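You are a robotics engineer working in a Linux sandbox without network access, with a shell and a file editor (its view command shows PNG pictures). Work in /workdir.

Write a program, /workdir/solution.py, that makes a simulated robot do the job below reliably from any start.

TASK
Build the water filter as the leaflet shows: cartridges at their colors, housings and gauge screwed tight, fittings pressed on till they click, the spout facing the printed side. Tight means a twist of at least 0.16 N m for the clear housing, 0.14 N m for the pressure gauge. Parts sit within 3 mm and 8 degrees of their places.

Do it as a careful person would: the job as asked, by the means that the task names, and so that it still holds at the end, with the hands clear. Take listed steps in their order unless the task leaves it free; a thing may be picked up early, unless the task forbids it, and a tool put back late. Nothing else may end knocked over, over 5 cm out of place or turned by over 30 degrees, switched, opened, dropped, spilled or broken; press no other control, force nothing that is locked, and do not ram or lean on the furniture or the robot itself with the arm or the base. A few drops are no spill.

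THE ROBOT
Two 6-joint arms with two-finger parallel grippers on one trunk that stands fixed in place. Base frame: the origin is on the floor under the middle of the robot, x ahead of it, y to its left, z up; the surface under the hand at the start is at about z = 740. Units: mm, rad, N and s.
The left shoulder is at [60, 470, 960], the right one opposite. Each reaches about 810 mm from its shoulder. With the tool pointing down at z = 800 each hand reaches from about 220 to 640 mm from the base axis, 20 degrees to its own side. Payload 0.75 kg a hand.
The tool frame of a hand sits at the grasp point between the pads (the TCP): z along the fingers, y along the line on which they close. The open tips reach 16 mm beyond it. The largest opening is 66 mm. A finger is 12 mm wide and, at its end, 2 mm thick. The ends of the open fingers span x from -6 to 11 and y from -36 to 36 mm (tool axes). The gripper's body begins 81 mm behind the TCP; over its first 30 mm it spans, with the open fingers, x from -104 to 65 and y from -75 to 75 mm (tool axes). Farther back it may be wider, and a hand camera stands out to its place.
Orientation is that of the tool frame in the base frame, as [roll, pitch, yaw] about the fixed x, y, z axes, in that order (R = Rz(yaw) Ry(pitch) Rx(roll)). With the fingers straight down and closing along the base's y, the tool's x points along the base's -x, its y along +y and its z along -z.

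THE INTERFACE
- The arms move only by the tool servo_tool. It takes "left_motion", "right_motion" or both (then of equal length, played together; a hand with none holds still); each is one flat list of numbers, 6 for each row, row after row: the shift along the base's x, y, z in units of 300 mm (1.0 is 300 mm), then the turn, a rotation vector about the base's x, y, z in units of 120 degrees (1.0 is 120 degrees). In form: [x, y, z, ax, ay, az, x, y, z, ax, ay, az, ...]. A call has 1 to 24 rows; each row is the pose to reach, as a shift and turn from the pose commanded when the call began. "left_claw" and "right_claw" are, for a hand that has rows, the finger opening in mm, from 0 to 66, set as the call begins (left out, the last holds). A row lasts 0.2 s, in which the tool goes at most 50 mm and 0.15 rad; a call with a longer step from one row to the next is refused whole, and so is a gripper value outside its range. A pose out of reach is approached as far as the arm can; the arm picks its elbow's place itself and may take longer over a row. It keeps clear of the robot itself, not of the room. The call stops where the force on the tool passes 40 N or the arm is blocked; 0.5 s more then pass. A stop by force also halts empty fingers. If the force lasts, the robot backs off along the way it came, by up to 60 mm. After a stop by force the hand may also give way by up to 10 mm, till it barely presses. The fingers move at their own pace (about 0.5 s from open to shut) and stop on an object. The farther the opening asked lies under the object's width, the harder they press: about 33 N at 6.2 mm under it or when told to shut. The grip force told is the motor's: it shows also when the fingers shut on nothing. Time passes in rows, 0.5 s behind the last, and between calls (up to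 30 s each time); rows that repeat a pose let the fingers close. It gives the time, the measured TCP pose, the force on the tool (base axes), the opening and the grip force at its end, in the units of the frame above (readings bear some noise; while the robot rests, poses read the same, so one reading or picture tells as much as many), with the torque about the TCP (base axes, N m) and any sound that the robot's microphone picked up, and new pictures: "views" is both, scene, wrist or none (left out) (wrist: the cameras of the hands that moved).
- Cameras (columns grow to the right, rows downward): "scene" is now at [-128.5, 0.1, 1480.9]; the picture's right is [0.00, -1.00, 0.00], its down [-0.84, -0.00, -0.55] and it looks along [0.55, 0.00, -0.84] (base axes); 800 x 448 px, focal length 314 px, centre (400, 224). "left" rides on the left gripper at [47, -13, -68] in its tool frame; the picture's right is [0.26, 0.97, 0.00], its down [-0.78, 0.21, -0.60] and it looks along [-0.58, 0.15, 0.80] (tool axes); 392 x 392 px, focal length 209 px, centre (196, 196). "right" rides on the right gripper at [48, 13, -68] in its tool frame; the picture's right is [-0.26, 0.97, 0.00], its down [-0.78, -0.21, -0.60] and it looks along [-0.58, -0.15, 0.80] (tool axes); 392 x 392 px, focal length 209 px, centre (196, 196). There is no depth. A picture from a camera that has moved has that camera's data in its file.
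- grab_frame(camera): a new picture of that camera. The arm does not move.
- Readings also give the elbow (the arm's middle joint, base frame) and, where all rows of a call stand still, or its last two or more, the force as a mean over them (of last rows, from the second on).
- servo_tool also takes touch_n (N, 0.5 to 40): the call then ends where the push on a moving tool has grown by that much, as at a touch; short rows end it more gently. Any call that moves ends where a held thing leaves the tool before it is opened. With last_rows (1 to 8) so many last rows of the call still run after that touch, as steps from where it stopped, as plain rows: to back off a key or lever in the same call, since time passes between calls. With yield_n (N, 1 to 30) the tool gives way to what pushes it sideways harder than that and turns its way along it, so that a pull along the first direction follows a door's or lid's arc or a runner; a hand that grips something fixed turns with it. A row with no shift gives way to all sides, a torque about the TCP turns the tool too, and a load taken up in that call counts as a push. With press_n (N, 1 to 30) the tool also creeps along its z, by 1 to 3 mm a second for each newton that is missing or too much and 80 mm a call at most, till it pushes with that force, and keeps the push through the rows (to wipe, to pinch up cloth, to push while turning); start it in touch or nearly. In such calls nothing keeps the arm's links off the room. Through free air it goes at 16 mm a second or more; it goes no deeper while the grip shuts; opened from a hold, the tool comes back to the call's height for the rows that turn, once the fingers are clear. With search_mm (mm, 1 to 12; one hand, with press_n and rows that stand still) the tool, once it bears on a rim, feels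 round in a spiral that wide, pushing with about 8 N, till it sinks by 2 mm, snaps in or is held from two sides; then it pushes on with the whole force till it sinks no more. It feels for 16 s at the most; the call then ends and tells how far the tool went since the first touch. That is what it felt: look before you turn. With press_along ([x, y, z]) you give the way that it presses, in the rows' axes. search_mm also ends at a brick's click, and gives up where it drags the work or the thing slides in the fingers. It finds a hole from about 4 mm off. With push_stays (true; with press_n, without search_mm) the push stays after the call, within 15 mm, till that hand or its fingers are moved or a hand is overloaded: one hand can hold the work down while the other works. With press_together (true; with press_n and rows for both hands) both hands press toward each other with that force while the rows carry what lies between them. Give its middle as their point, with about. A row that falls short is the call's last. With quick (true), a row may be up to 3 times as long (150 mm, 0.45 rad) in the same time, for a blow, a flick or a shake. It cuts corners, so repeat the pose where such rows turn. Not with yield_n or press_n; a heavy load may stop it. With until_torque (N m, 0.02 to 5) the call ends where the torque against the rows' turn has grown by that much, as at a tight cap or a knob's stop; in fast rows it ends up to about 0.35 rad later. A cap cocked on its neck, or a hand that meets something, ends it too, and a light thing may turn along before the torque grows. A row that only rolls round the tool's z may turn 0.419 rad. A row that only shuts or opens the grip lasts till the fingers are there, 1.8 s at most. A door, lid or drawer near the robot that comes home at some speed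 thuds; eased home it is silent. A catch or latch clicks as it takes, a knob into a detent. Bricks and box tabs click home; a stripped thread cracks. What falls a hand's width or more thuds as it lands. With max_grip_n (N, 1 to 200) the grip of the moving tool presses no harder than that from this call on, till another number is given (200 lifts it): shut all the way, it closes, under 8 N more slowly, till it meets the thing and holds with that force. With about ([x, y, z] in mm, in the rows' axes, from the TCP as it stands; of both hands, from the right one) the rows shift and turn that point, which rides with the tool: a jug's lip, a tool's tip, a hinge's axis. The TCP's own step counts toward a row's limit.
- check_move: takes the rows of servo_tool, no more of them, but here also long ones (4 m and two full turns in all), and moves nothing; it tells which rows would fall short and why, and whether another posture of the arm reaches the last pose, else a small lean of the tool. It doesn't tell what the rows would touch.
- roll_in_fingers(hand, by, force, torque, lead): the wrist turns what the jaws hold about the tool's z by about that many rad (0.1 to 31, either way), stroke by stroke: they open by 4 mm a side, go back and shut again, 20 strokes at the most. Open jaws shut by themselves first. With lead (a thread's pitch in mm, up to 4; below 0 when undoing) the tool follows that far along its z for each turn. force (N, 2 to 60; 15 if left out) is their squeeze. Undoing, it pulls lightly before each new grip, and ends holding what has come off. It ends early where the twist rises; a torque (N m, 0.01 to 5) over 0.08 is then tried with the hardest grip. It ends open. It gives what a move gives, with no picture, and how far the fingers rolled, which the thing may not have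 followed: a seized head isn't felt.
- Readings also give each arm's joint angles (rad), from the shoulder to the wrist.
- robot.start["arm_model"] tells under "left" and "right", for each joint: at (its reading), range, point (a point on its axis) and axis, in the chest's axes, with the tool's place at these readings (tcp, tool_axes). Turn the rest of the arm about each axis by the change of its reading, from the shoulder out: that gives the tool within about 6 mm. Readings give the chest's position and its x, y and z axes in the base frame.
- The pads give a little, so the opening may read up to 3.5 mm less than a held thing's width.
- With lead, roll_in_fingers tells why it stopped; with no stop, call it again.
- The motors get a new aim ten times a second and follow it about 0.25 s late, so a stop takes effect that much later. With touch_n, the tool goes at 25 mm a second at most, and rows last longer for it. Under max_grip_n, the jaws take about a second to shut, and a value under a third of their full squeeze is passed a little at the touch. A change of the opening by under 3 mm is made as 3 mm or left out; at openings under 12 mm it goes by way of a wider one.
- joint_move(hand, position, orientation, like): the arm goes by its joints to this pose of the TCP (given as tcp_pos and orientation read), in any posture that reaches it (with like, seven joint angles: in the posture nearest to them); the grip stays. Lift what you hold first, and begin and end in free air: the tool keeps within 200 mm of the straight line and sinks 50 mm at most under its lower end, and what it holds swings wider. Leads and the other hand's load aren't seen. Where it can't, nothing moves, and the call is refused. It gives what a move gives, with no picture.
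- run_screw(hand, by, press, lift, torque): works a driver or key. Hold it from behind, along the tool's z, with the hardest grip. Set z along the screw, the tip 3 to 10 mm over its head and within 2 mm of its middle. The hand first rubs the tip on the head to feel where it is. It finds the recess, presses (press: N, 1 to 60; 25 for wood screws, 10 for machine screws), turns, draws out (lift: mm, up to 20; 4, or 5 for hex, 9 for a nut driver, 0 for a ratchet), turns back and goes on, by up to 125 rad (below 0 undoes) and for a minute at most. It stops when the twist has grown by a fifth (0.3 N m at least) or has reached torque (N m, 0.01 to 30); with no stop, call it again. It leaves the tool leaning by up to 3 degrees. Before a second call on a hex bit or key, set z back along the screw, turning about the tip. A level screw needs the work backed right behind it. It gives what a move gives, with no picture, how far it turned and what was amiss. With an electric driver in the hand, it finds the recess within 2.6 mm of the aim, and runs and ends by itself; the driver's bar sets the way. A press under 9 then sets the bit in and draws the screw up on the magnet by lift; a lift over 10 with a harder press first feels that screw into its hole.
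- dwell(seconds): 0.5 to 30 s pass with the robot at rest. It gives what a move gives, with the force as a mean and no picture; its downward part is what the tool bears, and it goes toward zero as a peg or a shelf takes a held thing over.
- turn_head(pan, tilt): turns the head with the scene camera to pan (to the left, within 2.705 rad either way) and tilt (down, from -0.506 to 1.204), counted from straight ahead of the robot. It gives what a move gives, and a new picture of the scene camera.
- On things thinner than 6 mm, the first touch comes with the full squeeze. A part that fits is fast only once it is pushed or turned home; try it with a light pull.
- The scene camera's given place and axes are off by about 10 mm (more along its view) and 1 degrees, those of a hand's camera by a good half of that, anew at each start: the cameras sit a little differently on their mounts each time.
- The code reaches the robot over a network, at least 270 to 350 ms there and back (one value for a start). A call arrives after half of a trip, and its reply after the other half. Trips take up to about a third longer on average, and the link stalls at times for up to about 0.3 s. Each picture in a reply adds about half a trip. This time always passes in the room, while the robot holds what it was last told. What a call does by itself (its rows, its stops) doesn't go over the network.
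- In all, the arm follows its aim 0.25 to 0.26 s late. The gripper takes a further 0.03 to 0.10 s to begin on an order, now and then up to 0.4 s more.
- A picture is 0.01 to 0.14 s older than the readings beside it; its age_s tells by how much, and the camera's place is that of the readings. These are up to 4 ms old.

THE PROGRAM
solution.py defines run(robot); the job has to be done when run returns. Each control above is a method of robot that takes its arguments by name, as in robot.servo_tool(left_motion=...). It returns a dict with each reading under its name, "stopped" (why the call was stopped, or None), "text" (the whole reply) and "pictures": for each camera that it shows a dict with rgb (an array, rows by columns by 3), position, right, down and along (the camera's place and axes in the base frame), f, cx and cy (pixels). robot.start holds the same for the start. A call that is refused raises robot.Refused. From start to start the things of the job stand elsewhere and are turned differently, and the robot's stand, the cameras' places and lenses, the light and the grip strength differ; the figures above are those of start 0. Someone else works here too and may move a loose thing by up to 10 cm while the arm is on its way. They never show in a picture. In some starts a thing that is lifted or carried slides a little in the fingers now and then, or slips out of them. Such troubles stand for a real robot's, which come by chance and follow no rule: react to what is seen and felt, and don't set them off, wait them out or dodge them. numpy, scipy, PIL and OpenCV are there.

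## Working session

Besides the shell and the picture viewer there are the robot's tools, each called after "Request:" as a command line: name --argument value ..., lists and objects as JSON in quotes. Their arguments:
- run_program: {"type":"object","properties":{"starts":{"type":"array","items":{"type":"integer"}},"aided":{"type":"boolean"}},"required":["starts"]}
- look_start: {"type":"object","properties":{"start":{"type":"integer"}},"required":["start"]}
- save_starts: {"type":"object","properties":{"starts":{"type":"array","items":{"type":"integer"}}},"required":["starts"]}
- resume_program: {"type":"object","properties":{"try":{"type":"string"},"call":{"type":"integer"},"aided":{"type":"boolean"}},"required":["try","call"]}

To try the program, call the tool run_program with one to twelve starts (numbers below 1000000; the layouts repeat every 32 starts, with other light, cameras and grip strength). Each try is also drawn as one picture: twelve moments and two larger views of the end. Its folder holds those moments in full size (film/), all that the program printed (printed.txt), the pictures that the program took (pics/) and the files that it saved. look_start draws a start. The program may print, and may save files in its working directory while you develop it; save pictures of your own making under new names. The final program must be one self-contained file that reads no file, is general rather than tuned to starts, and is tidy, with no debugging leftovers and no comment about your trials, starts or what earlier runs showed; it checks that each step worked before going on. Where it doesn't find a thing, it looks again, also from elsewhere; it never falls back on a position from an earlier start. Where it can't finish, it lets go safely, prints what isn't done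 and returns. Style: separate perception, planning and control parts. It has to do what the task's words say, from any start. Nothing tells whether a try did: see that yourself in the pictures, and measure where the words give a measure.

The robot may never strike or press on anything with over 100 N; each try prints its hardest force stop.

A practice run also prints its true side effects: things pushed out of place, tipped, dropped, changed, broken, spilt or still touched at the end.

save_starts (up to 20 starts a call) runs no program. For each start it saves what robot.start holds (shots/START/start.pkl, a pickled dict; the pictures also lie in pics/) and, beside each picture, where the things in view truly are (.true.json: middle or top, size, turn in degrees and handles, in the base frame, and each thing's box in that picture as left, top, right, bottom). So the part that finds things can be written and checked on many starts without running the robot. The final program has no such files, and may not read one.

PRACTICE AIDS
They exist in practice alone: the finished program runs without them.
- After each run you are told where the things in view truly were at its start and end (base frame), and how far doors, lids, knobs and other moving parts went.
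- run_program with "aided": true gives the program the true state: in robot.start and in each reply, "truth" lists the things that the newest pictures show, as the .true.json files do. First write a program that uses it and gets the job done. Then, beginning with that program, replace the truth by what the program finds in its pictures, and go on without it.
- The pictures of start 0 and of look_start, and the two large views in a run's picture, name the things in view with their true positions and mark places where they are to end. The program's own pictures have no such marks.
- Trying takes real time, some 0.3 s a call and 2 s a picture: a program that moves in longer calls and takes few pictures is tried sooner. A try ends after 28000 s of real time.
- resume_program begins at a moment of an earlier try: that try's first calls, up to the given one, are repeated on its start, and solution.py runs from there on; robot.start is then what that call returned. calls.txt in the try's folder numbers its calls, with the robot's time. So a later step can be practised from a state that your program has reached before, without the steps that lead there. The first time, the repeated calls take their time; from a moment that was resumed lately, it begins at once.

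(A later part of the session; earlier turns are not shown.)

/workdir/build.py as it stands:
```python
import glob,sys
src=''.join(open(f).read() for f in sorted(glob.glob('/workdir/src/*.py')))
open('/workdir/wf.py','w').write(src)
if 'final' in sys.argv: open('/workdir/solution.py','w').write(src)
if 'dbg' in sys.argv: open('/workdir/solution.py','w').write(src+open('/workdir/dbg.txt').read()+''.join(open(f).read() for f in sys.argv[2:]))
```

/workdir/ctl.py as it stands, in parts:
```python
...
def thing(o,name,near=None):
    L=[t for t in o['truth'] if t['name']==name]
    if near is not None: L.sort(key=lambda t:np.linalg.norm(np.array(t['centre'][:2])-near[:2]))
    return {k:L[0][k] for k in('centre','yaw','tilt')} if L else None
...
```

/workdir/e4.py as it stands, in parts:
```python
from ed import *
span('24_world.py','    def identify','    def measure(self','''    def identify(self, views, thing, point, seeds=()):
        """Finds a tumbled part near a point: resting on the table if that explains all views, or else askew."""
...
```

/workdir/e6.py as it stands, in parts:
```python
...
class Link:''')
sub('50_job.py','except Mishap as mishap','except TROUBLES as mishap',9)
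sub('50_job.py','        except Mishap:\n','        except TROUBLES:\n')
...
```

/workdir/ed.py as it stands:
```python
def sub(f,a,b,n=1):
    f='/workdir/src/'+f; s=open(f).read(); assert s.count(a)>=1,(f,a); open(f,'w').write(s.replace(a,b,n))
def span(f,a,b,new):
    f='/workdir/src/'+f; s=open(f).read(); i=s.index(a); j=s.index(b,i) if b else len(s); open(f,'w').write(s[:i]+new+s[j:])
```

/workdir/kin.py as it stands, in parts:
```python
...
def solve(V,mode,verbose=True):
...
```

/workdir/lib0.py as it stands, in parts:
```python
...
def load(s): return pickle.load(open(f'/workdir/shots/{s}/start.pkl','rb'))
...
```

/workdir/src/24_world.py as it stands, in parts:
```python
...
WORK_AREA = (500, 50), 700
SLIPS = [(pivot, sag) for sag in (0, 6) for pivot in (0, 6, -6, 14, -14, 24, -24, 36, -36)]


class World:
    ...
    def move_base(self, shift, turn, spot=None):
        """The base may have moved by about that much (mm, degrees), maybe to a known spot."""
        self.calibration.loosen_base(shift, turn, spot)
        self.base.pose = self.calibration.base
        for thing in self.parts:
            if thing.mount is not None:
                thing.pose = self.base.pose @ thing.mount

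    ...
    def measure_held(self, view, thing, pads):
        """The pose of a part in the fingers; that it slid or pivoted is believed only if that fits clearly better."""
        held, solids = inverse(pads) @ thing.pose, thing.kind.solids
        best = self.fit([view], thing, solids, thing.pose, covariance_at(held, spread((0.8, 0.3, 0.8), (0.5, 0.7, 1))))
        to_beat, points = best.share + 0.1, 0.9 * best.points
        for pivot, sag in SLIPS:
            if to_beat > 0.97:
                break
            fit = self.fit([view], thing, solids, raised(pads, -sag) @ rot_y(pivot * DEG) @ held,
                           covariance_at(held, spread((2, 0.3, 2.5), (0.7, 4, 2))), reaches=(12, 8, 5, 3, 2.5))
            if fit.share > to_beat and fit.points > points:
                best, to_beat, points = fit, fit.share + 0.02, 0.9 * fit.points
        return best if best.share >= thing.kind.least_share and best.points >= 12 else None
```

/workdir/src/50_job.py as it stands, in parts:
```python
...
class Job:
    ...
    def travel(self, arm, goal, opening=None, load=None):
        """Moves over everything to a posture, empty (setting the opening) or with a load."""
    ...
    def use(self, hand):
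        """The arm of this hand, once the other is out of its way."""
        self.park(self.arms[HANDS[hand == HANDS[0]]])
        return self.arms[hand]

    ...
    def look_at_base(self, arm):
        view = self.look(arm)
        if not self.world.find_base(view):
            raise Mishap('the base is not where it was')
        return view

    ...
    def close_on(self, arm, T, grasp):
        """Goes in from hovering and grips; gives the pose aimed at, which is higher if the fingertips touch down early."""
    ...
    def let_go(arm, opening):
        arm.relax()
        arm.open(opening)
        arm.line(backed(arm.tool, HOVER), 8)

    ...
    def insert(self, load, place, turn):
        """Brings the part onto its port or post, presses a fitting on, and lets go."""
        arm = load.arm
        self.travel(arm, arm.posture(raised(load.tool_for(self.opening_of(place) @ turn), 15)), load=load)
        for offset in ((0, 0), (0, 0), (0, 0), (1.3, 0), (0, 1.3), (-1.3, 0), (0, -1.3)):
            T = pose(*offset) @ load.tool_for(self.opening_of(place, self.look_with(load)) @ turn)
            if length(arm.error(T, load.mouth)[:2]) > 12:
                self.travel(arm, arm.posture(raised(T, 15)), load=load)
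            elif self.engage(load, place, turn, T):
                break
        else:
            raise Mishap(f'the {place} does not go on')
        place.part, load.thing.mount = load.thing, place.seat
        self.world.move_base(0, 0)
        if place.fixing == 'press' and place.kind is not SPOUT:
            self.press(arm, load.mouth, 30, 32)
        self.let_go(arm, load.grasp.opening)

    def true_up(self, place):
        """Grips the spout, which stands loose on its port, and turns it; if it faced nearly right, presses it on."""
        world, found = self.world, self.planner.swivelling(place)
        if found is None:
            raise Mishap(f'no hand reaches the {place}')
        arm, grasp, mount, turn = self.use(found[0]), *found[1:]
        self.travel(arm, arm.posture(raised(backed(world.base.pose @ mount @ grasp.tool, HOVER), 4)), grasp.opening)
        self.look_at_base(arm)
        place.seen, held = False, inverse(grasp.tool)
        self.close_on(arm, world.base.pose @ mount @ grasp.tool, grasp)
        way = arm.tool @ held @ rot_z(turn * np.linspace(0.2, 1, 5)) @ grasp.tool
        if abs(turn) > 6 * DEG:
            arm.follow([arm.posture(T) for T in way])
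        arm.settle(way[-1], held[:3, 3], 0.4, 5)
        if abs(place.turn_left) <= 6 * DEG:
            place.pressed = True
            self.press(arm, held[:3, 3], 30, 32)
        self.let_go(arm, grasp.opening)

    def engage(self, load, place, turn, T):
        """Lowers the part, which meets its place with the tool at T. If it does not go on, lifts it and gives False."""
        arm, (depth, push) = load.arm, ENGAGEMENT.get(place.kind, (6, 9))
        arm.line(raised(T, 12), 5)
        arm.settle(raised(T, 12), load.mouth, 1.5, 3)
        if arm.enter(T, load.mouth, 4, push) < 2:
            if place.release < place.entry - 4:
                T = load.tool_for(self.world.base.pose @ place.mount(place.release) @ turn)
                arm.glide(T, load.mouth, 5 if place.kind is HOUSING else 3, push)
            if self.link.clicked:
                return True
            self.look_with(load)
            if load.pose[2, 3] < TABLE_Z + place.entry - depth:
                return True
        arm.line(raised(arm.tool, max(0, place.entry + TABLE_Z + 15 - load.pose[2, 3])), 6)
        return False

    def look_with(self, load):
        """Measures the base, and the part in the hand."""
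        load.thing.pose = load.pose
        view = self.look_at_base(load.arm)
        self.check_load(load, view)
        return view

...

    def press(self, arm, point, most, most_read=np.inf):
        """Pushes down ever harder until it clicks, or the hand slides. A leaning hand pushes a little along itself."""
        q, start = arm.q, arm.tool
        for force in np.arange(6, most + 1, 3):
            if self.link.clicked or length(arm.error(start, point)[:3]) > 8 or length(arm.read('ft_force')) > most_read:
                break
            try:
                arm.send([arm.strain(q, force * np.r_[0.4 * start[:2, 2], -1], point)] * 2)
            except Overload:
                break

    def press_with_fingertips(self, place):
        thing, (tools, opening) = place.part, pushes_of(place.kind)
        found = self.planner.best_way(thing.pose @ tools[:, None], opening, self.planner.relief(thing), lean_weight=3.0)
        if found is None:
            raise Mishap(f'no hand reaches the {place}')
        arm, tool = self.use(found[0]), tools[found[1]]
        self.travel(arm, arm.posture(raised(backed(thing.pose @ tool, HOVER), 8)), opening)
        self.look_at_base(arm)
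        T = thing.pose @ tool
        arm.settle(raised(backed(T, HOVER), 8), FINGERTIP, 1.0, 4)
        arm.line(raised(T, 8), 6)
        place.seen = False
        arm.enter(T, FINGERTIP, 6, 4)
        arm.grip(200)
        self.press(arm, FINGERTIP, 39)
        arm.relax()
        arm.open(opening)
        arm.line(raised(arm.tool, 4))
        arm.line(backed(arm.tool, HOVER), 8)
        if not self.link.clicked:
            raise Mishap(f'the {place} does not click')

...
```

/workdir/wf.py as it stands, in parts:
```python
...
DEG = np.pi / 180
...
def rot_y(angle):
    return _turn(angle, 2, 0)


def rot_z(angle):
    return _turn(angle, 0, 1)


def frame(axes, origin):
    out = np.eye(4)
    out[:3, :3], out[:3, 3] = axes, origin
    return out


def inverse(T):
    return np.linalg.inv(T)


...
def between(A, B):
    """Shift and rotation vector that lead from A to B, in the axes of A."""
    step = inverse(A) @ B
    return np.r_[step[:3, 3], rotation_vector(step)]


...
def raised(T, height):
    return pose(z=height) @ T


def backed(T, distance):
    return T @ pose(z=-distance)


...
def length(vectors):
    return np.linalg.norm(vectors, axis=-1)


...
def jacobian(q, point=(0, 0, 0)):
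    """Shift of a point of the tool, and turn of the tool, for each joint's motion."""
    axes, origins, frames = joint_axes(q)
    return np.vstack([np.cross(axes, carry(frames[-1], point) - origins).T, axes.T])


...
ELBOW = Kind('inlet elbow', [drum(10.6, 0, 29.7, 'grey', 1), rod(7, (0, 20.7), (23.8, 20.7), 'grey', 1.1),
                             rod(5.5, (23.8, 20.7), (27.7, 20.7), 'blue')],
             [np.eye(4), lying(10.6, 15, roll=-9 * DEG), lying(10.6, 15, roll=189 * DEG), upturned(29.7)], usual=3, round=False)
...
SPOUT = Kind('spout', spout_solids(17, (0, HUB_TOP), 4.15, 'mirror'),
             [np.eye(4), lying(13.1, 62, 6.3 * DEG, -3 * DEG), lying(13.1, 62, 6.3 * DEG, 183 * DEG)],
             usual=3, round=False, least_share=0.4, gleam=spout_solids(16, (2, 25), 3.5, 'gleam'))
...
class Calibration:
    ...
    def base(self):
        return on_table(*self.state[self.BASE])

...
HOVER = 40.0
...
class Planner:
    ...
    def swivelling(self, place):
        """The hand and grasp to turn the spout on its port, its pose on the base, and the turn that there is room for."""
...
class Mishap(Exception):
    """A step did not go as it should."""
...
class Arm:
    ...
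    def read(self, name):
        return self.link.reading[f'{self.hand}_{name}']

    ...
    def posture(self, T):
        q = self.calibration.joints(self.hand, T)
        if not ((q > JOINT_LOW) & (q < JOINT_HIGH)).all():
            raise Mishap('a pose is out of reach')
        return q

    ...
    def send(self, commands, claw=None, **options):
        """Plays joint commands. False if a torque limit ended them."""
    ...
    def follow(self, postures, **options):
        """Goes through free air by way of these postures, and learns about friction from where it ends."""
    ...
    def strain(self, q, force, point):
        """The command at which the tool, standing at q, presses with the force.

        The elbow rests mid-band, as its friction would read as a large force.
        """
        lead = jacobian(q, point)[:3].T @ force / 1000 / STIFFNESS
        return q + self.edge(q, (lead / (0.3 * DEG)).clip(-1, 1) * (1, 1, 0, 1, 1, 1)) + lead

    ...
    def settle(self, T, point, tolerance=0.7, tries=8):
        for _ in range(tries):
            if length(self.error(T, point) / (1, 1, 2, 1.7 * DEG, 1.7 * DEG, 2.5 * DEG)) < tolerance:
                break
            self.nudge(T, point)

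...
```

View /workdir/v/a.png

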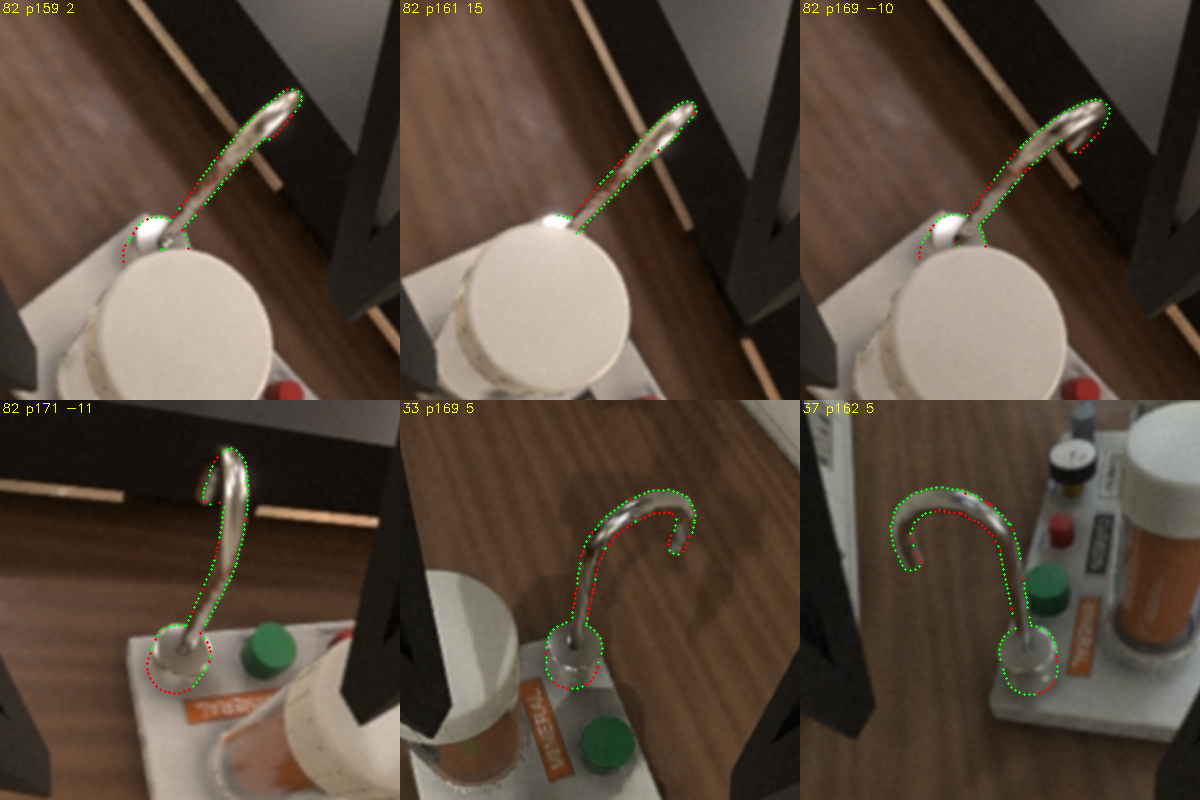

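```bash
cd /workdir && grep -h "^    press" runs/042_start*/t.txt | awk '{print $2,$4,$6}' | sort | awk '{printf "%s|", $0} END{print ""}' ; sed -n '/^STEP spout part seen/,$p' runs/042_start33/t.txt; sed -n '/^STEP spout part seen/,$p' runs/042_start48/t.txt; sed -n 95,154p src/30_space.py
```

```text
False -0.1 15.4|False -3.8 16.4|False -4.5 11.6|True -0.6 14.4|True -0.8 10.0|True -0.8 8.8|True -0.9 10.7|True -0.9 17.9|True -1.0 1.7|True -1.0 13.7|True -1.0 25.6|True -1.0 9.4|True -1.1 10.8|True -1.1 10.8|True -1.1 12.7|True -1.1 13.2|True -1.1 13.4|True -1.1 14.6|True -1.1 20.3|True -1.1 20.7|True -1.1 9.4|True -1.2 10.3|True -1.2 10.5|True -1.2 11.4|True -1.2 16.4|True -1.2 19.6|True -1.2 9.6|True -1.3 -3.9|True -1.3 14.5|True -1.3 19.9|True -1.3 20.6|True -1.3 20.8|True -1.3 9.0|True -1.4 10.5|True -1.4 14.7|True -1.4 17.3|True -1.4 21.0|True -1.4 22.7|True -1.4 9.0|True -1.5 19.0|True -1.5 5.9|True -1.6 10.4|True -1.6 13.9|True -1.6 14.5|True -1.6 23.2|True -1.9 17.0|True -2.2 14.7|True -2.8 17.8|True -3.1 15.7|True -7.4 16.7|
STEP spout part seen  [1436 p169 4082s]
    base p170 share 0.97 n233 moved [-0.1  0.   0. ] est-true [-6.5 -2.1] -0.1
    glide left 0.3 [-0.8  0.9 -0.3 -0.1 -0.1 -0.2] F -0.6 [1445 p170 4098s]
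    gripped w 33.0 err [-0.1 -0.7  0.3  0.  -0.1  0.3] q [-30.  43.  90. -58.  53. 117.] [1449 p170 4107s]
      heard snap
    press True dz -7.4 F 16.7 ft [18.9, -3.1, 22.0] [1461 p170 4185s]
STEP spout part   [1464 p170 4203s]
    base p171 share 0.89 n183 moved [-0.2  0.6  0.2] est-true [-6.  -2.3] 0.1
    measure p171 spout ok share 0.81 n110 [-0.  -0.1  0.2 -0.4 -0.  -6.3] est-true [-16.8   2.9  -0.2] tilt 0/0 Tyaw -6
    sits True [1467 p171 4208s]
!! The filter is built. [1473 p171 4216s]
STEP spout part seen  [1493 p183 4186s]
    base p184 share 0.99 n234 moved [ 0.1 -0.2  0. ] est-true [1.7 2.3] 0.6
    glide left -0.1 [-0.6 -0.3  0.1  0.2 -0.2  0.2] F -0.8 [1502 p184 4203s]
    gripped w 33.3 err [-0.2 -0.7 -0.3  0.1 -0.4  0.3] q [  44.   62.   51.   47.   67. -100.] [1503 p184 4209s]
    press False dz -3.8 F 16.4 ft [26.8, 16.4, 20.9] [1513 p184 4271s]
STEP spout part   [1516 p184 4285s]
    base p185 share 0.99 n147 moved [0.2 0.1 0.2] est-true [1.9 2.2] 0.8
    measure p185 spout ok share 0.78 n100 [ 0.3  0.3 -0.4  0.1  0.3  4. ] est-true [15.7  9.7 -0.9] tilt 0/0 Tyaw 4
    sits True [1522 p185 4302s]
STEP spout part seen  [1522 p185 4302s]
    base p186 share 0.98 n236 moved [0.  0.2 0. ] est-true [2.1 2.2] 0.8
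    glide left 0.5 [-0.6 -0.6 -0.5 -0.3  0.1 -0. ] F 0.4 [1533 p186 4321s]
    gripped w 33.3 err [-0.3 -0.2  0.2 -0.2  0.  -0.1] q [  44.   63.   49.   46.   68. -100.] [1534 p186 4328s]
      heard snap
    press True dz -3.1 F 15.7 ft [15.7, 4.3, 19.9] [1543 p186 4384s]
STEP spout part   [1546 p186 4395s]
    base p187 share 0.97 n143 moved [-0.2  0.2  0. ] est-true [2.2 2.5] -0.2
    measure p187 spout ok share 0.77 n100 [ 0.3  0.2 -0.1 -0.5 -0.5  2.7] est-true [15.9  8.7 -0.6] tilt 0/1 Tyaw 2
    sits True [1552 p187 4407s]
!! The filter is built. [1558 p187 4415s]


def spares_hand(kind, tool):
    """Whether the part stays clear of the hand's body when the tool is at this pose in the part's frame."""
    points = np.c_[carry(inverse(tool), kind.skin), np.ones(len(kind.skin))]
    return all((points @ solid.planes.T).max(1).min() > 5 for solid in HAND_BODY)


def pinches(kind, site, width, tilts, final=(-20, 45), floor=None, force=200.0, spare=8.0):
    """Grasps that close along the y axis of `site` and tilt about it. `floor` is a surface under the fingertips."""
    grasps = []
    for tilt in tilts:
        reach = 5.4 * np.cos(tilt * DEG) + 4.9 * abs(np.sin(tilt * DEG))
        rise = 0 if floor is None else max(0, floor + 1.8 + reach - site[2, 3])
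        tool = site @ pose(z=rise) @ rot_y(np.pi - tilt * DEG) @ pose(*-PAD)
        if spares_hand(kind, tool):
            grasps.append(Grasp(tool, width, min(width + 2 * spare, MAX_OPENING), force,
                                final is not None and final[0] <= tilt <= final[1]))
    return grasps


@cache
def grasps_of(kind):
    upright, any_tilt, sides = (-50, -45, -40, -35, *range(-30, 61, 10)), range(-170, 181, 10), (0, np.pi)
    if kind is SEAL:
        return (pinches(kind, pose(z=5), 30, upright, floor=0, force=5)
                + pinches(kind, pose(z=4), 30, [tilt for tilt in any_tilt if 60 < abs(tilt) < 150], None, force=5))
    if kind is CAP:
        return pinches(kind, pose(z=13), 22, upright, floor=9) + pinches(kind, pose(z=3.5), 47, any_tilt, None)
    if kind is HOUSING:
        return (pinches(kind, pose(z=119), 57.6, any_tilt, (-5, 25))
                + [grasp for z in (92, 62, 32, 9) for grasp in pinches(kind, pose(z=z), 56.5, any_tilt, None)])
    if kind is BASE:
        return [grasp for post in POSTS for turn in np.arange(0, 360, 15) * DEG
                for grasp in pinches(kind, pose(*post, 35) @ rot_z(turn), 46, range(0, 51, 10), floor=PLATE_TOP + 1.5)]
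    if kind is ELBOW:
        return [grasp for side in sides for grasp in
                pinches(kind, pose(z=20.7) @ rot_z(side), 21.2, upright)
                + pinches(kind, pose(z=14.8) @ rot_x(side + np.pi / 2), 29.7, any_tilt, None)
                + [grasp for roll in (-9 * DEG, 9 * DEG) for grasp in
                   pinches(kind, rot_z(roll) @ pose(8.6, 0, 20.7) @ rot_z(side + np.pi / 2), 38.4, any_tilt, None)]]
    if kind is SPOUT:
        tilts = [sign * tilt for sign in (-1, 1) for tilt in (45, 50, 55, 70, 85, 100, 115)]
        return [grasp for turn in CLEAR_OF_ARCH for grasp in
                pinches(kind, pose(z=16) @ rot_z(turn * DEG), 34, tilts if abs(turn) >= 75 else (45, 50), (40, 55), spare=11)]
    high, low, width = {GAUGE: (26, 8, 19.4), RED_CAP: (12, 7, 20), KNOB: (14, 8, 31.6)}.get(kind, (72, 45, 39.6))
    return (pinches(kind, pose(z=high), 2 * kind.radius, sorted({*upright, *any_tilt}))
            + pinches(kind, pose(z=low), width, [tilt for tilt in any_tilt if abs(tilt) > 35], None))


@cache
def pushes_of(kind):
    """Tool poses (part's frame) to push a fitting down with the fingertips, and the opening to come in with.

    On the spout's hub the fingers close round the tube, so that they can't slide off.
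    """
    top, opening, ahead = (HUB_TOP + 4, 24.0, 4.0) if kind is SPOUT else (kind.height, 0.0, 0.0)
    tools = [pose(z=top) @ rot_z(turn * DEG) @ pose(ahead) @ rot_y(np.pi - tilt * DEG) @ pose(*-FINGERTIP) @ pose(4.9 * (tilt > 0))
             for turn in (CLEAR_OF_ARCH if kind is SPOUT else range(0, 360, 15)) for tilt in (0, 10, 20, 30, 45, 50, 55)]
    return np.array([tool for tool in tools if spares_hand(kind, tool)]), opening
```

```bash
cd /workdir && grep -h -B4 -A7 "held p.* inlet elbow" runs/042_start40/t.txt | tail -22; for d in runs/042_start*; do grep -h "held p.* inlet elbow" $d/t.txt | tail -1 | cut -c1-140; grep -h "measure p.* inlet elbow" $d/t.txt | tail -1| cut -c1-140; done
```

```text
    held p30 inlet elbow share 0.67 n71 [-0.2 -0.9  0.7 -0.1 -0.6  0.9] est-true [-1.2 -8.1  0.6] tilt 2/1 Tyaw -117
    glide left 2.6 [ 0.3 -0.3 -2.6  0.   0.2 -0. ] F 11.1 [147 p30 651s]
STEP inlet elbow    [150 p30 655s]
    base p31 share 1.00 n250 moved [-0.  0. -0.] est-true [-6.  -3.2] -0.0
    refine p32 inlet elbow r5 ok share 1.00 n77 [ 340.7 -509.3] rest 0 est-true [ 0.1 -7.8 -0.1] tilt 0/0 Tyaw -118
  pick inlet elbow right cost 0.1 grasp 129 w 21.2 lean 0>0 to [ 337.7 -100.1] rest None [155 p32 670s]
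    refine p33 inlet elbow r5 ok share 0.99 n82 [ 340.6 -509.2] rest 0 est-true [ 0.  -7.6 -0.1] tilt 0/0 Tyaw -118
    glide left -0.3 [ 0.7 -0.1  0.3 -0.1 -0.2  0.2] F -1.4 [161 p33 676s]
    gripped w 19.4 err [ 0.6  0.2  0.8 -0.1 -0.3  0.2] q [ -8.  16. 134.   1.  28.  54.] [162 p33 677s]
    base p34 share 0.96 n255 moved [-0.4  0.2 -0. ] est-true [-6.4 -3.4] -0.1
    held p34 inlet elbow share 0.93 n94 [-0.4  0.2  0.6  0.3  0.6 -0.5] est-true [ 4.2  7.8 -0.5] tilt 0/1 Tyaw -1
    enter left 0.0 [-0.6 -0.   4.   0.1 -0.   0.1] F -1.5 q [53. 35. 88.  1. 55. -3.] [176 p34 701s]
    glide left 0.8 [-0.8 -0.5 -0.8  0.1 -0.3 -0.4] F 10.5 [182 p34 709s]
    base p35 share 0.95 n258 moved [ 0.3 -0.   0. ] est-true [-6.2 -3.2] -0.1
    held p35 inlet elbow share 0.92 n95 [-0.5 -0.1 -0.8 -0.1  1.7 -7.1] est-true [ 5.3  6.6 -0.1] tilt 0/1 Tyaw -7
      heard snap
    press True dz -1.1 F 12.7 ft [7.3, 9.8, 19.4] [187 p35 723s]
STEP inlet elbow part   [190 p35 727s]
    base p36 share 0.97 n390 moved [-0.2 -0.3 -0. ] est-true [-6.1 -3.6] -0.1
    measure p36 inlet elbow ok share 0.89 n74 [-0.1  0.1  0.7  0.   0.9 -7.3] est-true [4.7 6.9 0.5] tilt 0/1 Tyaw -7
    sits True [191 p36 728s]
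STEP red port cap    [191 p36 728s]
    held p45 inlet elbow share 0.94 n82 [-0.2 -0.   0.1 -0.2  0.4  0.1] est-true [ 1.3 -8.2 -0.9] tilt 1/0 Tyaw 0
    measure p46 inlet elbow ok share 0.96 n78 [-0.1 -0.1 -0.1 -0.9  0.8  1. ] est-true [ 0.9 -8.1 -0.2] tilt 0/1 Tyaw 0
    held p38 inlet elbow share 0.80 n53 [-0.2  0.1  0.1  0.   0.1  0.1] est-true [ 0.4  8.  -0.2] tilt 0/0 Tyaw 1
    measure p39 inlet elbow ok share 0.79 n59 [ 0.2  0.   0.6 -0.1 -0.4 -0.3] est-true [0.1 9.  0.4] tilt 0/0 Tyaw 1
    held p39 inlet elbow share 0.84 n78 [-0.1 -0.   0.   0.1  0.4 -0.1] est-true [-0.8  7.9  0.5] tilt 1/0 Tyaw 0
    measure p40 inlet elbow ok share 0.93 n77 [-0.1  0.3  0.3  0.1  0.7 -0.5] est-true [-1.1  8.6  0.1] tilt 0/1 Tyaw 0
    held p38 inlet elbow share 0.83 n75 [-0.1 -0.  -0.3 -0.   0.2 -0.1] est-true [ 2.9  7.8 -2.7] tilt 1/1 Tyaw 0
    measure p39 inlet elbow ok share 0.79 n65 [-0.1  0.1 -0.  -0.1  0.4 -1.6] est-true [ 3.4  7.9 -0.2] tilt 0/0 Tyaw -1
    held p36 inlet elbow share 0.96 n82 [-0.1  0.1 -0.   0.1  0.1  0.1] est-true [ 3.4  7.9 -1.2] tilt 1/0 Tyaw -1
    measure p37 inlet elbow ok share 0.91 n85 [-0.1  0.4  0.5  0.3  0.7 -0.6] est-true [3.6 8.4 0.4] tilt 0/1 Tyaw -1
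    held p35 inlet elbow share 0.92 n95 [-0.5 -0.1 -0.8 -0.1  1.7 -7.1] est-true [ 5.3  6.6 -0.1] tilt 0/1 Tyaw -7
    measure p36 inlet elbow ok share 0.89 n74 [-0.1  0.1  0.7  0.   0.9 -7.3] est-true [4.7 6.9 0.5] tilt 0/1 Tyaw -7
    held p42 inlet elbow share 0.93 n102 [-0.2  0.   0.2 -0.2  0.5 -0. ] est-true [ 4.3 -8.5 -0.1] tilt 1/0 Tyaw 1
    measure p43 inlet elbow ok share 0.89 n82 [-0.1 -0.2 -0.2 -0.7  0.5  0.8] est-true [ 4.1 -8.  -0.4] tilt 0/1 Tyaw 1
    held p39 inlet elbow share 0.93 n99 [ 0.   0.1 -0.1  0.1 -0.3 -0.4] est-true [ 1.2 -9.3 -1.2] tilt 2/1 Tyaw 0
    measure p40 inlet elbow ok share 0.96 n89 [-0.1 -0.2 -0.1 -0.9  0.5 -0. ] est-true [ 1.6 -9.  -0.2] tilt 0/1 Tyaw 0
    held p41 inlet elbow share 0.87 n52 [-0.2  0.   0.1  0.1  0.1 -0.5] est-true [-0.1 -8.9 -1.2] tilt 0/1 Tyaw -1
    measure p42 inlet elbow ok share 0.87 n69 [ 0.5  0.3  0.  -0.4  0.2  0.2] est-true [ 0.1 -8.7 -0.1] tilt 0/0 Tyaw 0
    held p34 inlet elbow share 0.91 n79 [-0.8  0.1 -0.8 -0.   1.4 -0.6] est-true [-0.3 -9.4 -2.1] tilt 1/1 Tyaw 1
    measure p35 inlet elbow ok share 0.93 n84 [-0.2 -0.1  0.  -0.5  0.3  1.1] est-true [-0.5 -9.6 -0.1] tilt 0/1 Tyaw 1
    held p38 inlet elbow share 0.93 n91 [-0.2 -0.1 -0.1 -0.1  0.2 -0. ] est-true [ 3.3 -7.5  0.1] tilt 1/0 Tyaw 0
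    measure p39 inlet elbow ok share 0.97 n85 [-0.2 -0.2 -0.3 -0.6  0.6 -0.7] est-true [ 3.1 -8.1 -0.5] tilt 0/1 Tyaw -1
    held p40 inlet elbow share 0.95 n92 [-0.1 -0.  -0.1 -0.1  0.3 -0. ] est-true [ 1.  -8.3 -1.1] tilt 1/0 Tyaw 1
    measure p41 inlet elbow ok share 0.91 n79 [-0.1 -0.3 -0.4 -0.7  0.5  0.7] est-true [ 1.2 -8.4 -0.5] tilt 0/1 Tyaw 1
```

```bash
cd /workdir && sed -n 1,94p src/30_space.py && sed -n 1,172p src/32_planner.py
```

```text
# ======================================================================================== planning

HOVER = 40.0
CLEAR_OF_PLATFORM = 197.0
CLEAR_OF_ARCH = range(-105, 106, 15)
BODY_POINTS = surface_points(HAND_BODY, 20)
APPROACH_POINTS = surface_points(HAND_BODY + [solid.moved(pose(z=-HOVER)) for solid in HAND_BODY], 22)
ROBOT_BULK = [(box((-300, 190), (-700, 700), (765, 838), 'mask'), np.eye(4))] + [
    (drum(105, -130, 60, 'mask'), SHOULDER[hand]) for hand in HANDS]


@cache
def finger_points(opening):
    tips, roots = finger_solids(opening)[:2], finger_solids(opening)[2:]
    return np.vstack([tips[0].vertices[:4], tips[1].vertices[:4], surface_points(tips, 8), surface_points(roots, 16)])


class Relief:
    """Height map of everything that the hands must keep off."""
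    CELL, CORNER, SHAPE = 2.0, np.array([-100.0, -950.0]), (650, 950)

    def __init__(self, pieces):
        self.heights = np.zeros(self.SHAPE, np.float32)
        self._grown = {}
        for solid, T in [*pieces, *ROBOT_BULK]:
            cells = self.cells(carry(T, solid.vertices))
            low = cells.min(0)
            inside = np.zeros(cells.max(0) - low + 1, np.uint8)
            cv2.fillConvexPoly(inside, cv2.convexHull((cells - low)[:, ::-1].astype(np.int32)), 1)
            cells = np.argwhere(inside) + low
            planes = solid.planes @ inverse(T)
            roofs = planes[planes[:, 2] > 0.25]
            tops = (-(roofs[:, 3] + (cells * self.CELL + self.CORNER) @ roofs[:, :2].T) / roofs[:, 2]).min(1)
            np.maximum.at(self.heights, tuple(cells.T), tops)

    def cells(self, points):
        return np.rint((points[..., :2] - self.CORNER) / self.CELL).astype(np.int32).clip(0, np.subtract(self.SHAPE, 1))

    def grown(self, margin):
        if margin not in self._grown:
            disc = cv2.getStructuringElement(cv2.MORPH_ELLIPSE, (2 * int(margin / self.CELL) + 1,) * 2)
            self._grown[margin] = cv2.dilate(self.heights, disc) + min(margin, 25)
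        return self._grown[margin]

    def clear(self, points, margin, floor=0.0):
        """Whether all points (last but one axis) keep the margin from things, and `floor` from the table.

        Slanted fingertips fit into the gap between the table and the robot's platform.
        """
        cells, x, z = self.cells(points), points[..., 0], points[..., 2]
        in_gap = (x < CLEAR_OF_PLATFORM) & (z < 762 + 2 * (x - 181).clip(0))
        return (z > np.maximum(self.grown(margin)[cells[..., 0], cells[..., 1]] * ~in_gap, TABLE_Z + floor)).all(-1)

    def room(self, T, opening):
        """For each tool pose: 0 if the hand would touch on its way in, 1 if it just fits, up to 3 if it has plenty of room."""
        grades = np.zeros(len(T), int)
        for first in range(0, len(T), 500):
            batch = T[first:first + 500].astype(np.float32)
            fingers, body = carry(batch, finger_points(round(opening))), carry(batch, APPROACH_POINTS)
            fits = self.clear(fingers, 2.5, 1.2) & self.clear(body, 8, 6)
            grades[first:first + 500] = fits * (1 + self.clear(fingers, 8) * 1 + self.clear(body, 22, 14))
        return grades


def posture_cost(q):
    """How poorly the arm works in these postures; infinite beyond its limits and near its singular ones."""
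    shoulder, elbow, wrist = q[..., 1], q[..., 2], q[..., 4]
    usable = ((q > JOINT_LOW + 0.1) & (q < JOINT_HIGH - (0.1, 0.025, 0.35, 0.1, 0.1, 0.1))).all(-1) & (elbow > 0.48) & (wrist > 0.33)
    cost = (3 * (0.95 - elbow).clip(0) ** 2 + 2 * (0.7 - wrist).clip(0) ** 2 + (wrist - 1.7).clip(0)
            + 15 * (shoulder - 1.1).clip(0) + 0.2 * q[..., 3] ** 2 + 0.02 * q[..., 5] ** 2)
    return np.where(usable, cost, np.inf)


def lean(T):
    """The angle between the fingers and straight down."""
    return np.arccos((-T[..., 2, 2]).clip(-1, 1))


def swivelled(T, angle):
    """Tool poses turned about the vertical through their pads."""
    pads = pose(*np.moveaxis(carry(T, PAD), -1, 0))
    return pads @ rot_z(angle) @ inverse(pads) @ T if angle else T


@dataclass(eq=False)
class Grasp:
    """A way to hold a part: the tool's pose in the part's frame, and whether it serves to put the part in place."""
    tool: np.ndarray
    width: float
    opening: float
    force: float
    final: bool


MOST_WRIST_BEND = 2.12


@dataclass
class Move:
    """One pick and place. `turn` picks one of the part's poses that are alike; `rest` is None if it goes on the base."""
    hand: str
    grasp: Grasp
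    turn: np.ndarray
    target: np.ndarray
    rest: int
    cost: float


@dataclass
class Clearing:
    """An area that a part is to be put out of, marked by pieces, and the pose that the base is going to have."""
    pieces: list
    base: np.ndarray


def built(base, places):
    """The pieces of a base at this pose that carries the parts of these places."""
    return [(solid, base) for solid in BASE.solids] + [
        (solid, base @ place.mount(place.lodge)) for place in places for solid in place.kind.solids]


class Planner:
    """Chooses hands, grasps, resting spots and ways. `restlessness` blurs the costs, so that what failed is not repeated."""
    REGRASP_COST = 2.5

    def __init__(self, world):
        self.world, self.calibration = world, world.calibration
        self.dice, self.restlessness = np.random.default_rng(0), 0.0

    def relief(self, *without):
        return Relief(self.world.pieces(without))

    def pose_costs(self, hand, T, opening, relief, rise=25.0, lean_weight=1.0):
        """The cost of working with the tool at each pose, which is entered from `rise` above."""
        flat = T.reshape(-1, 4, 4)
        costs = np.where(lean(flat) < 95 * DEG, lean_weight * (lean(flat) / 0.8) ** 2 + (flat[:, 2, 1] / 0.4) ** 2, np.inf)
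        for height, back in ((0, 0), (rise, 0), (4, HOVER)):
            alive = np.flatnonzero(np.isfinite(costs))
            costs[alive] += posture_cost(self.calibration.joints(hand, raised(backed(flat[alive], back), height))) / 3
        alive = np.flatnonzero(np.isfinite(costs))
        costs[alive] += np.array([np.inf, 1.2, 0.5, 0])[relief.room(flat[alive], opening)]
        costs += self.restlessness * (self.dice.random() + self.dice.random(len(costs)))
        return costs.reshape(T.shape[:-2])

    def grasp_costs(self, kind, poses, relief, skew=0.0, **options):
        """Costs for part poses of any shape, with two more axes: hand and grasp."""
        return np.stack([np.stack([self.pose_costs(hand, swivelled(poses @ grasp.tool, skew), grasp.opening, relief, **options)
                                   for grasp in grasps_of(kind)], -1) for hand in HANDS], -2)

    def pick_costs(self, thing, relief):
        """The grasp costs of a loose part, and how much askew the fingers have to close on it if they can't do so squarely."""
        poses = raised(thing.pose, 3.0 * (thing.rest is None)) @ thing.kind.turns
        for skews in ([0.0], [-20 * DEG, 20 * DEG]):
            best = min(((self.grasp_costs(thing.kind, poses, relief, skew), skew) for skew in skews), key=lambda item: item[0].min())
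            if np.isfinite(best[0]).any():
                break
        return best

    def free_spots(self, kind, rest, relief):
        """Spots on the table with room for a part, spread out and at all turns, and the cost of their crowding."""
        outline = carry(kind.rests[rest], kind.vertices).astype(np.float32)
        outline = outline[ConvexHull(outline[:, :2]).vertices]
        outline = np.linspace(outline, np.roll(outline, 1, 0), 4, endpoint=False).reshape(-1, 3)
        outline = outline[np.unique(np.round(outline[:, :2] / 15), axis=0, return_index=True)[1]]
        grid = np.array(list(product(np.arange(250, 680, 15.0), np.arange(-600, 601, 15.0))))
        gaps = cv2.distanceTransform((relief.heights == 0).astype(np.uint8), cv2.DIST_L2, 5) * relief.CELL
        spots, rooms = [], []
        for yaw in np.linspace(0, 2 * np.pi, 18 if len(kind.yaws(kind.rests[rest])) > 1 else 1, endpoint=False):
            points = carry(on_table(*grid.T, yaw), np.vstack([outline, outline / 2]))
            room = gaps[tuple(np.moveaxis(relief.cells(points), -1, 0))].min(1) * self.world.lies_on_table(points, 30).all(1)
            while room.max() > 22:
                x, y = grid[room.argmax()]
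                spots.append(on_table(x, y, yaw))
                rooms.append(room.max())
                room[length(grid - (x, y)) < 0.25 * abs(y) + 35] = 0
        return np.reshape(spots, (-1, 4, 4)), (1 - np.array(rooms) / 70).clip(0)

    def resting_costs(self, kind, rest, relief):
        """Poses to put a part down in (spot, alike) and the costs of holding it there."""
        spots, crowding = self.free_spots(kind, rest, relief)
        states = kind.alike(spots @ kind.rests[rest], 24 if rest == 0 else 4)
        wobble = 8.0 * (kind is SPOUT and rest == 0)
        return states, self.grasp_costs(kind, states, relief) + crowding.reshape(-1, 1, 1, 1) + wobble

    def transfer(self, thing, place, postures, clearing=None):
        """The first move of the cheapest way to get a part to its place, by way of the table where that is better.

        With a clearing, that move has to end on the table, outside of it. A part that has tumbled is set upright first.
        """
        kind, grasps, turns, around = thing.kind, grasps_of(thing.kind), thing.kind.turns, self.relief(thing)
        picks, skew = self.pick_costs(thing, around)
        if np.isinf(picks).all():
            return None
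        for h, hand in enumerate(HANDS):
            q = self.calibration.joints(hand, thing.pose @ turns[:, None] @ np.array([grasp.tool for grasp in grasps]))
            picks[:, h] += 0.05 * np.nan_to_num(np.abs(q - postures[hand])[..., 3:].sum(-1))
        seats = kind.alike((clearing.base if clearing else self.world.base.pose) @ place.mount(place.release))
        inserts = self.grasp_costs(kind, seats, Relief([]) if clearing else around, lean_weight=4.0,
                                   rise=place.entry - place.release + 20)
        inserts[..., [not grasp.final for grasp in grasps]] = np.inf
        usual = thing.rest in range(kind.usual)
        onward, by_table, tables = inserts.min(0), np.full(inserts.shape[1:], np.inf), []
        options = [(onward, seats[inserts.argmin(0)], None)] if usual and not (clearing or skew) else []
        relief = Relief(self.world.pieces([thing]) + clearing.pieces) if clearing else around
        for rest in range(kind.usual if usual else len(kind.rests)):
            if options and min((picks.min(0) + ends).min() for ends, _, _ in options) < (9 if rest else self.REGRASP_COST):
                break
            tables.append(self.resting_costs(kind, rest, relief))
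            for table_rest, (states, costs) in [*enumerate(tables)] * 3:
                if len(states):
                    worth = (costs + (onward if table_rest < kind.usual else by_table)).min((1, 2, 3), keepdims=True)
                    puts = (costs + worth.clip(0, 30 if clearing else np.inf) + self.REGRASP_COST).reshape(-1, *onward.shape)
                    options.append((puts.min(0), states.reshape(-1, 4, 4)[puts.argmin(0)], table_rest))
                    onward, by_table = np.minimum(onward, puts.min(0)), np.minimum(by_table, puts.min(0))
        totals = picks.min(0) + np.reshape([ends for ends, _, _ in options], (-1, *onward.shape))
        for k, h, g in np.argwhere(np.isfinite(totals))[np.argsort(totals[np.isfinite(totals)])[:20]]:
            _, targets, rest = options[k]
            hand, tool = HANDS[h], grasps[g].tool
            turn = inverse(thing.pose) @ swivelled(thing.pose @ turns[picks[:, h, g].argmin()] @ tool, skew) @ inverse(tool)
            over = raised(targets[h, g], 20 if rest is not None else place.entry - place.release + 15)
            if self.route(hand, *self.calibration.joints(hand, np.array([thing.pose @ turn, over]) @ tool), around,
                          grasps[g].width, carry(inverse(tool), kind.skin)) is not None:
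                return Move(hand, grasps[g], turn, targets[h, g], rest, totals[k, h, g])
        return None

    def refuge(self, hand, start, thing, held, opening):
        """Where a hand can put down the part that it holds: its pose there and its rest; None if nowhere."""
        kind, relief, options = thing.kind, self.relief(thing), []
        for rest, resting in enumerate(kind.rests):
            spots, crowding = self.free_spots(kind, rest, relief)
            states = kind.alike(spots @ resting)
            costs = self.pose_costs(hand, states @ inverse(held), opening, relief) + crowding[:, None]
            costs += 10 * (rest >= kind.usual)
            options += [(costs[k], states[k], rest) for k in zip(*np.nonzero(np.isfinite(costs)))]
        for _, target, rest in sorted(options, key=lambda item: item[0])[:20]:
            goal = self.calibration.joints(hand, raised(target, 20) @ inverse(held))
            if self.route(hand, start, goal, relief, opening, carry(held, kind.skin)) is not None:
                return target, rest
        return None

    def can_take(self, thing, relief):
        return np.isfinite(self.pick_costs(thing, relief)[0]).any()

    def hemmed_in(self, base, places):
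        """The loose parts that the base, standing at this pose, would keep the hands from when their turn comes."""
        last = {place.kind: k for k, place in enumerate(places)}
        return [thing for thing in self.world.loose() if length(thing.pose[:2, 3] - base[:2, 3]) < 380
                and not self.can_take(thing, Relief(self.world.leaflet.pieces + built(base, places[:last[thing.kind]])))]

    def obstacle(self, thing):
        """A loose part whose removal would let a hand get at the thing, or help to; None if there is none."""
        near = sorted((other for other in self.world.loose() if other is not thing),
                      key=lambda other: length(other.pose[:2, 3] - thing.pose[:2, 3]))[:6]
        for count in range(1, len(near) + 1):
            if self.can_take(thing, self.relief(thing, *near[:count])):
                return near[count - 1]
        return None

    def best_way(self, ways, opening, relief, **options):
        """Of ways (each a series of tool poses) the one that suits best: the hand and the way's number, or None."""
        costs = np.array([self.pose_costs(hand, ways, opening, relief, **options).sum(1) for hand in HANDS])
        h, k = np.unravel_index(costs.argmin(), costs.shape)
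        return (HANDS[h], k) if np.isfinite(costs[h, k]) else None
```

```bash
cd /workdir && python3 - <<'E'
from ed import *
span('50_job.py',"""        else:
            raise Mishap(f'the {place} does not go on')
""","    def engage(",'''        else:
            raise Mishap(f'the {place} does not go on')
        for _ in range(3):
            twisted = between(load.pose, self.world.base.pose @ place.seat)[5]
            if place.kind is ELBOW and abs(twisted) > 2.5 * DEG and not self.link.clicked:
                self.swivel(arm, load.held, twisted)
                self.look_with(load)
        place.part, load.thing.mount = load.thing, place.seat
        self.world.move_base(0, 0)
        if place.fixing == 'press' and place.kind is not SPOUT:
            self.press(arm, load.mouth, 30, 32)
        self.let_go(arm, load.grasp.opening)

    @staticmethod
    def swivel(arm, held, turn):
        """Turns a part that stands loose on its port; `held` is its pose in the tool frame."""
        way = arm.tool @ held @ rot_z(turn * np.linspace(0.2, 1, 5)) @ inverse(held)
        if abs(turn) > 6 * DEG:
            arm.follow([arm.posture(T) for T in way])
        arm.settle(way[-1], held[:3, 3], 0.4, 5)

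    def true_up(self, place):
        """Grips the spout, which stands loose on its port, and turns it; if it faced nearly right, presses it on."""
        world, found = self.world, self.planner.swivelling(place)
        if found is None:
            raise Mishap(f'no hand reaches the {place}')
        arm, grasp, mount, turn = self.use(found[0]), *found[1:]
        self.travel(arm, arm.posture(raised(backed(world.base.pose @ mount @ grasp.tool, HOVER), 4)), grasp.opening)
        self.look_at_base(arm)
        place.seen, held = False, inverse(grasp.tool)
        self.close_on(arm, world.base.pose @ mount @ grasp.tool, grasp)
        self.swivel(arm, held, turn)
        if abs(place.turn_left) <= 6 * DEG:
            place.pressed = True
            self.press(arm, held[:3, 3], 30, 32)
        self.let_go(arm, grasp.opening)

''')
span('50_job.py',"    def press(self, arm, point","    def press_with_fingertips",'''    def press(self, arm, point, most, most_read=np.inf):
        """Pushes down ever harder until it clicks, or the hand slides. A leaning hand pushes a little along itself.

        The soft wrist gives way meanwhile; that is steered against, as it would turn the part.
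        """
        q, start, steering = arm.q, arm.tool, np.zeros(6)
        for force in np.arange(6, most + 1, 3):
            error = arm.error(start, point)
            if self.link.clicked or length(error[:3]) > 8 or length(arm.read('ft_force')) > most_read:
                break
            steering += np.linalg.solve(jacobian(q, point), error * (0, 0, 0, 1, 1, 1))
            try:
                arm.send([arm.strain(q, force * np.r_[0.4 * start[:2, 2], -1], point) + steering] * 2)
            except Overload:
                break

''')
sub('24_world.py',"""SLIPS = [(pivot, sag) for sag in (0, 6) for pivot in (0, 6, -6, 14, -14, 24, -24, 36, -36)]
""","""SLIPS = [(pivot, sag, 0) for sag in (0, 6) for pivot in (0, 6, -6, 14, -14, 24, -24, 36, -36)]
ROLLS = [(0, 0, roll) for roll in (12, -12, 24, -24)]
""")
sub('24_world.py',"that it slid or pivoted is","that it slid or turned is")
sub('24_world.py',"for pivot, sag in SLIPS:","for pivot, sag, roll in SLIPS + ROLLS * (thing.kind is ELBOW):")
sub('24_world.py',"raised(pads, -sag) @ rot_y(pivot * DEG) @ held,","raised(pads, -sag) @ rot_y(pivot * DEG) @ held @ rot_z(roll * DEG),")
E
python3 build.py; grep -n "!!" runs/042_start43/t.txt | head -30; sed -n '/slipped/,$p' runs/042_start43/t.txt | head -60; ls runs/042_start43/s*.pkl | tail -20
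```

```text
371:!! Mishap: stopped in row 8 (right hand): the held thing left the tool; the commanded pose is now the measured one [1058 p140 2811s]
417:!! Mishap: stopped in row 9 (right hand): the held thing left the tool; the commanded pose is now the measured one [1238 p157 3501s]
423:!! Mishap: no hand can take the clear housing [1249 p160 3525s]
428:!! Mishap: no hand can take the clear housing [1261 p163 3548s]
433:!! Mishap: no hand can take the clear housing [1273 p166 3571s]
438:!! Mishap: no hand can take the clear housing [1284 p169 3591s]
443:!! Mishap: no hand can take the clear housing [1296 p172 3615s]
448:!! Mishap: no hand can take the clear housing [1307 p175 3638s]
453:!! Mishap: no hand can take the clear housing [1318 p178 3661s]
458:!! Mishap: no hand can take the clear housing [1329 p181 3683s]
463:!! Mishap: no hand can take the clear housing [1341 p184 3705s]
464:!! Not done, or not surely: clear housing of stage 3, spout [1346 p184 3713s]
runs/042_start43/s531.pkl
runs/042_start43/s579.pkl
runs/042_start43/s580.pkl
runs/042_start43/s614.pkl
runs/042_start43/s615.pkl
runs/042_start43/s666.pkl
runs/042_start43/s667.pkl
runs/042_start43/s710.pkl
runs/042_start43/s711.pkl
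runs/042_start43/s752.pkl
runs/042_start43/s753.pkl
runs/042_start43/s787.pkl
runs/042_start43/s788.pkl
runs/042_start43/s817.pkl
runs/042_start43/s818.pkl
runs/042_start43/s872.pkl
runs/042_start43/s873.pkl
runs/042_start43/s902.pkl
runs/042_start43/s958.pkl
runs/042_start43/s959.pkl
```

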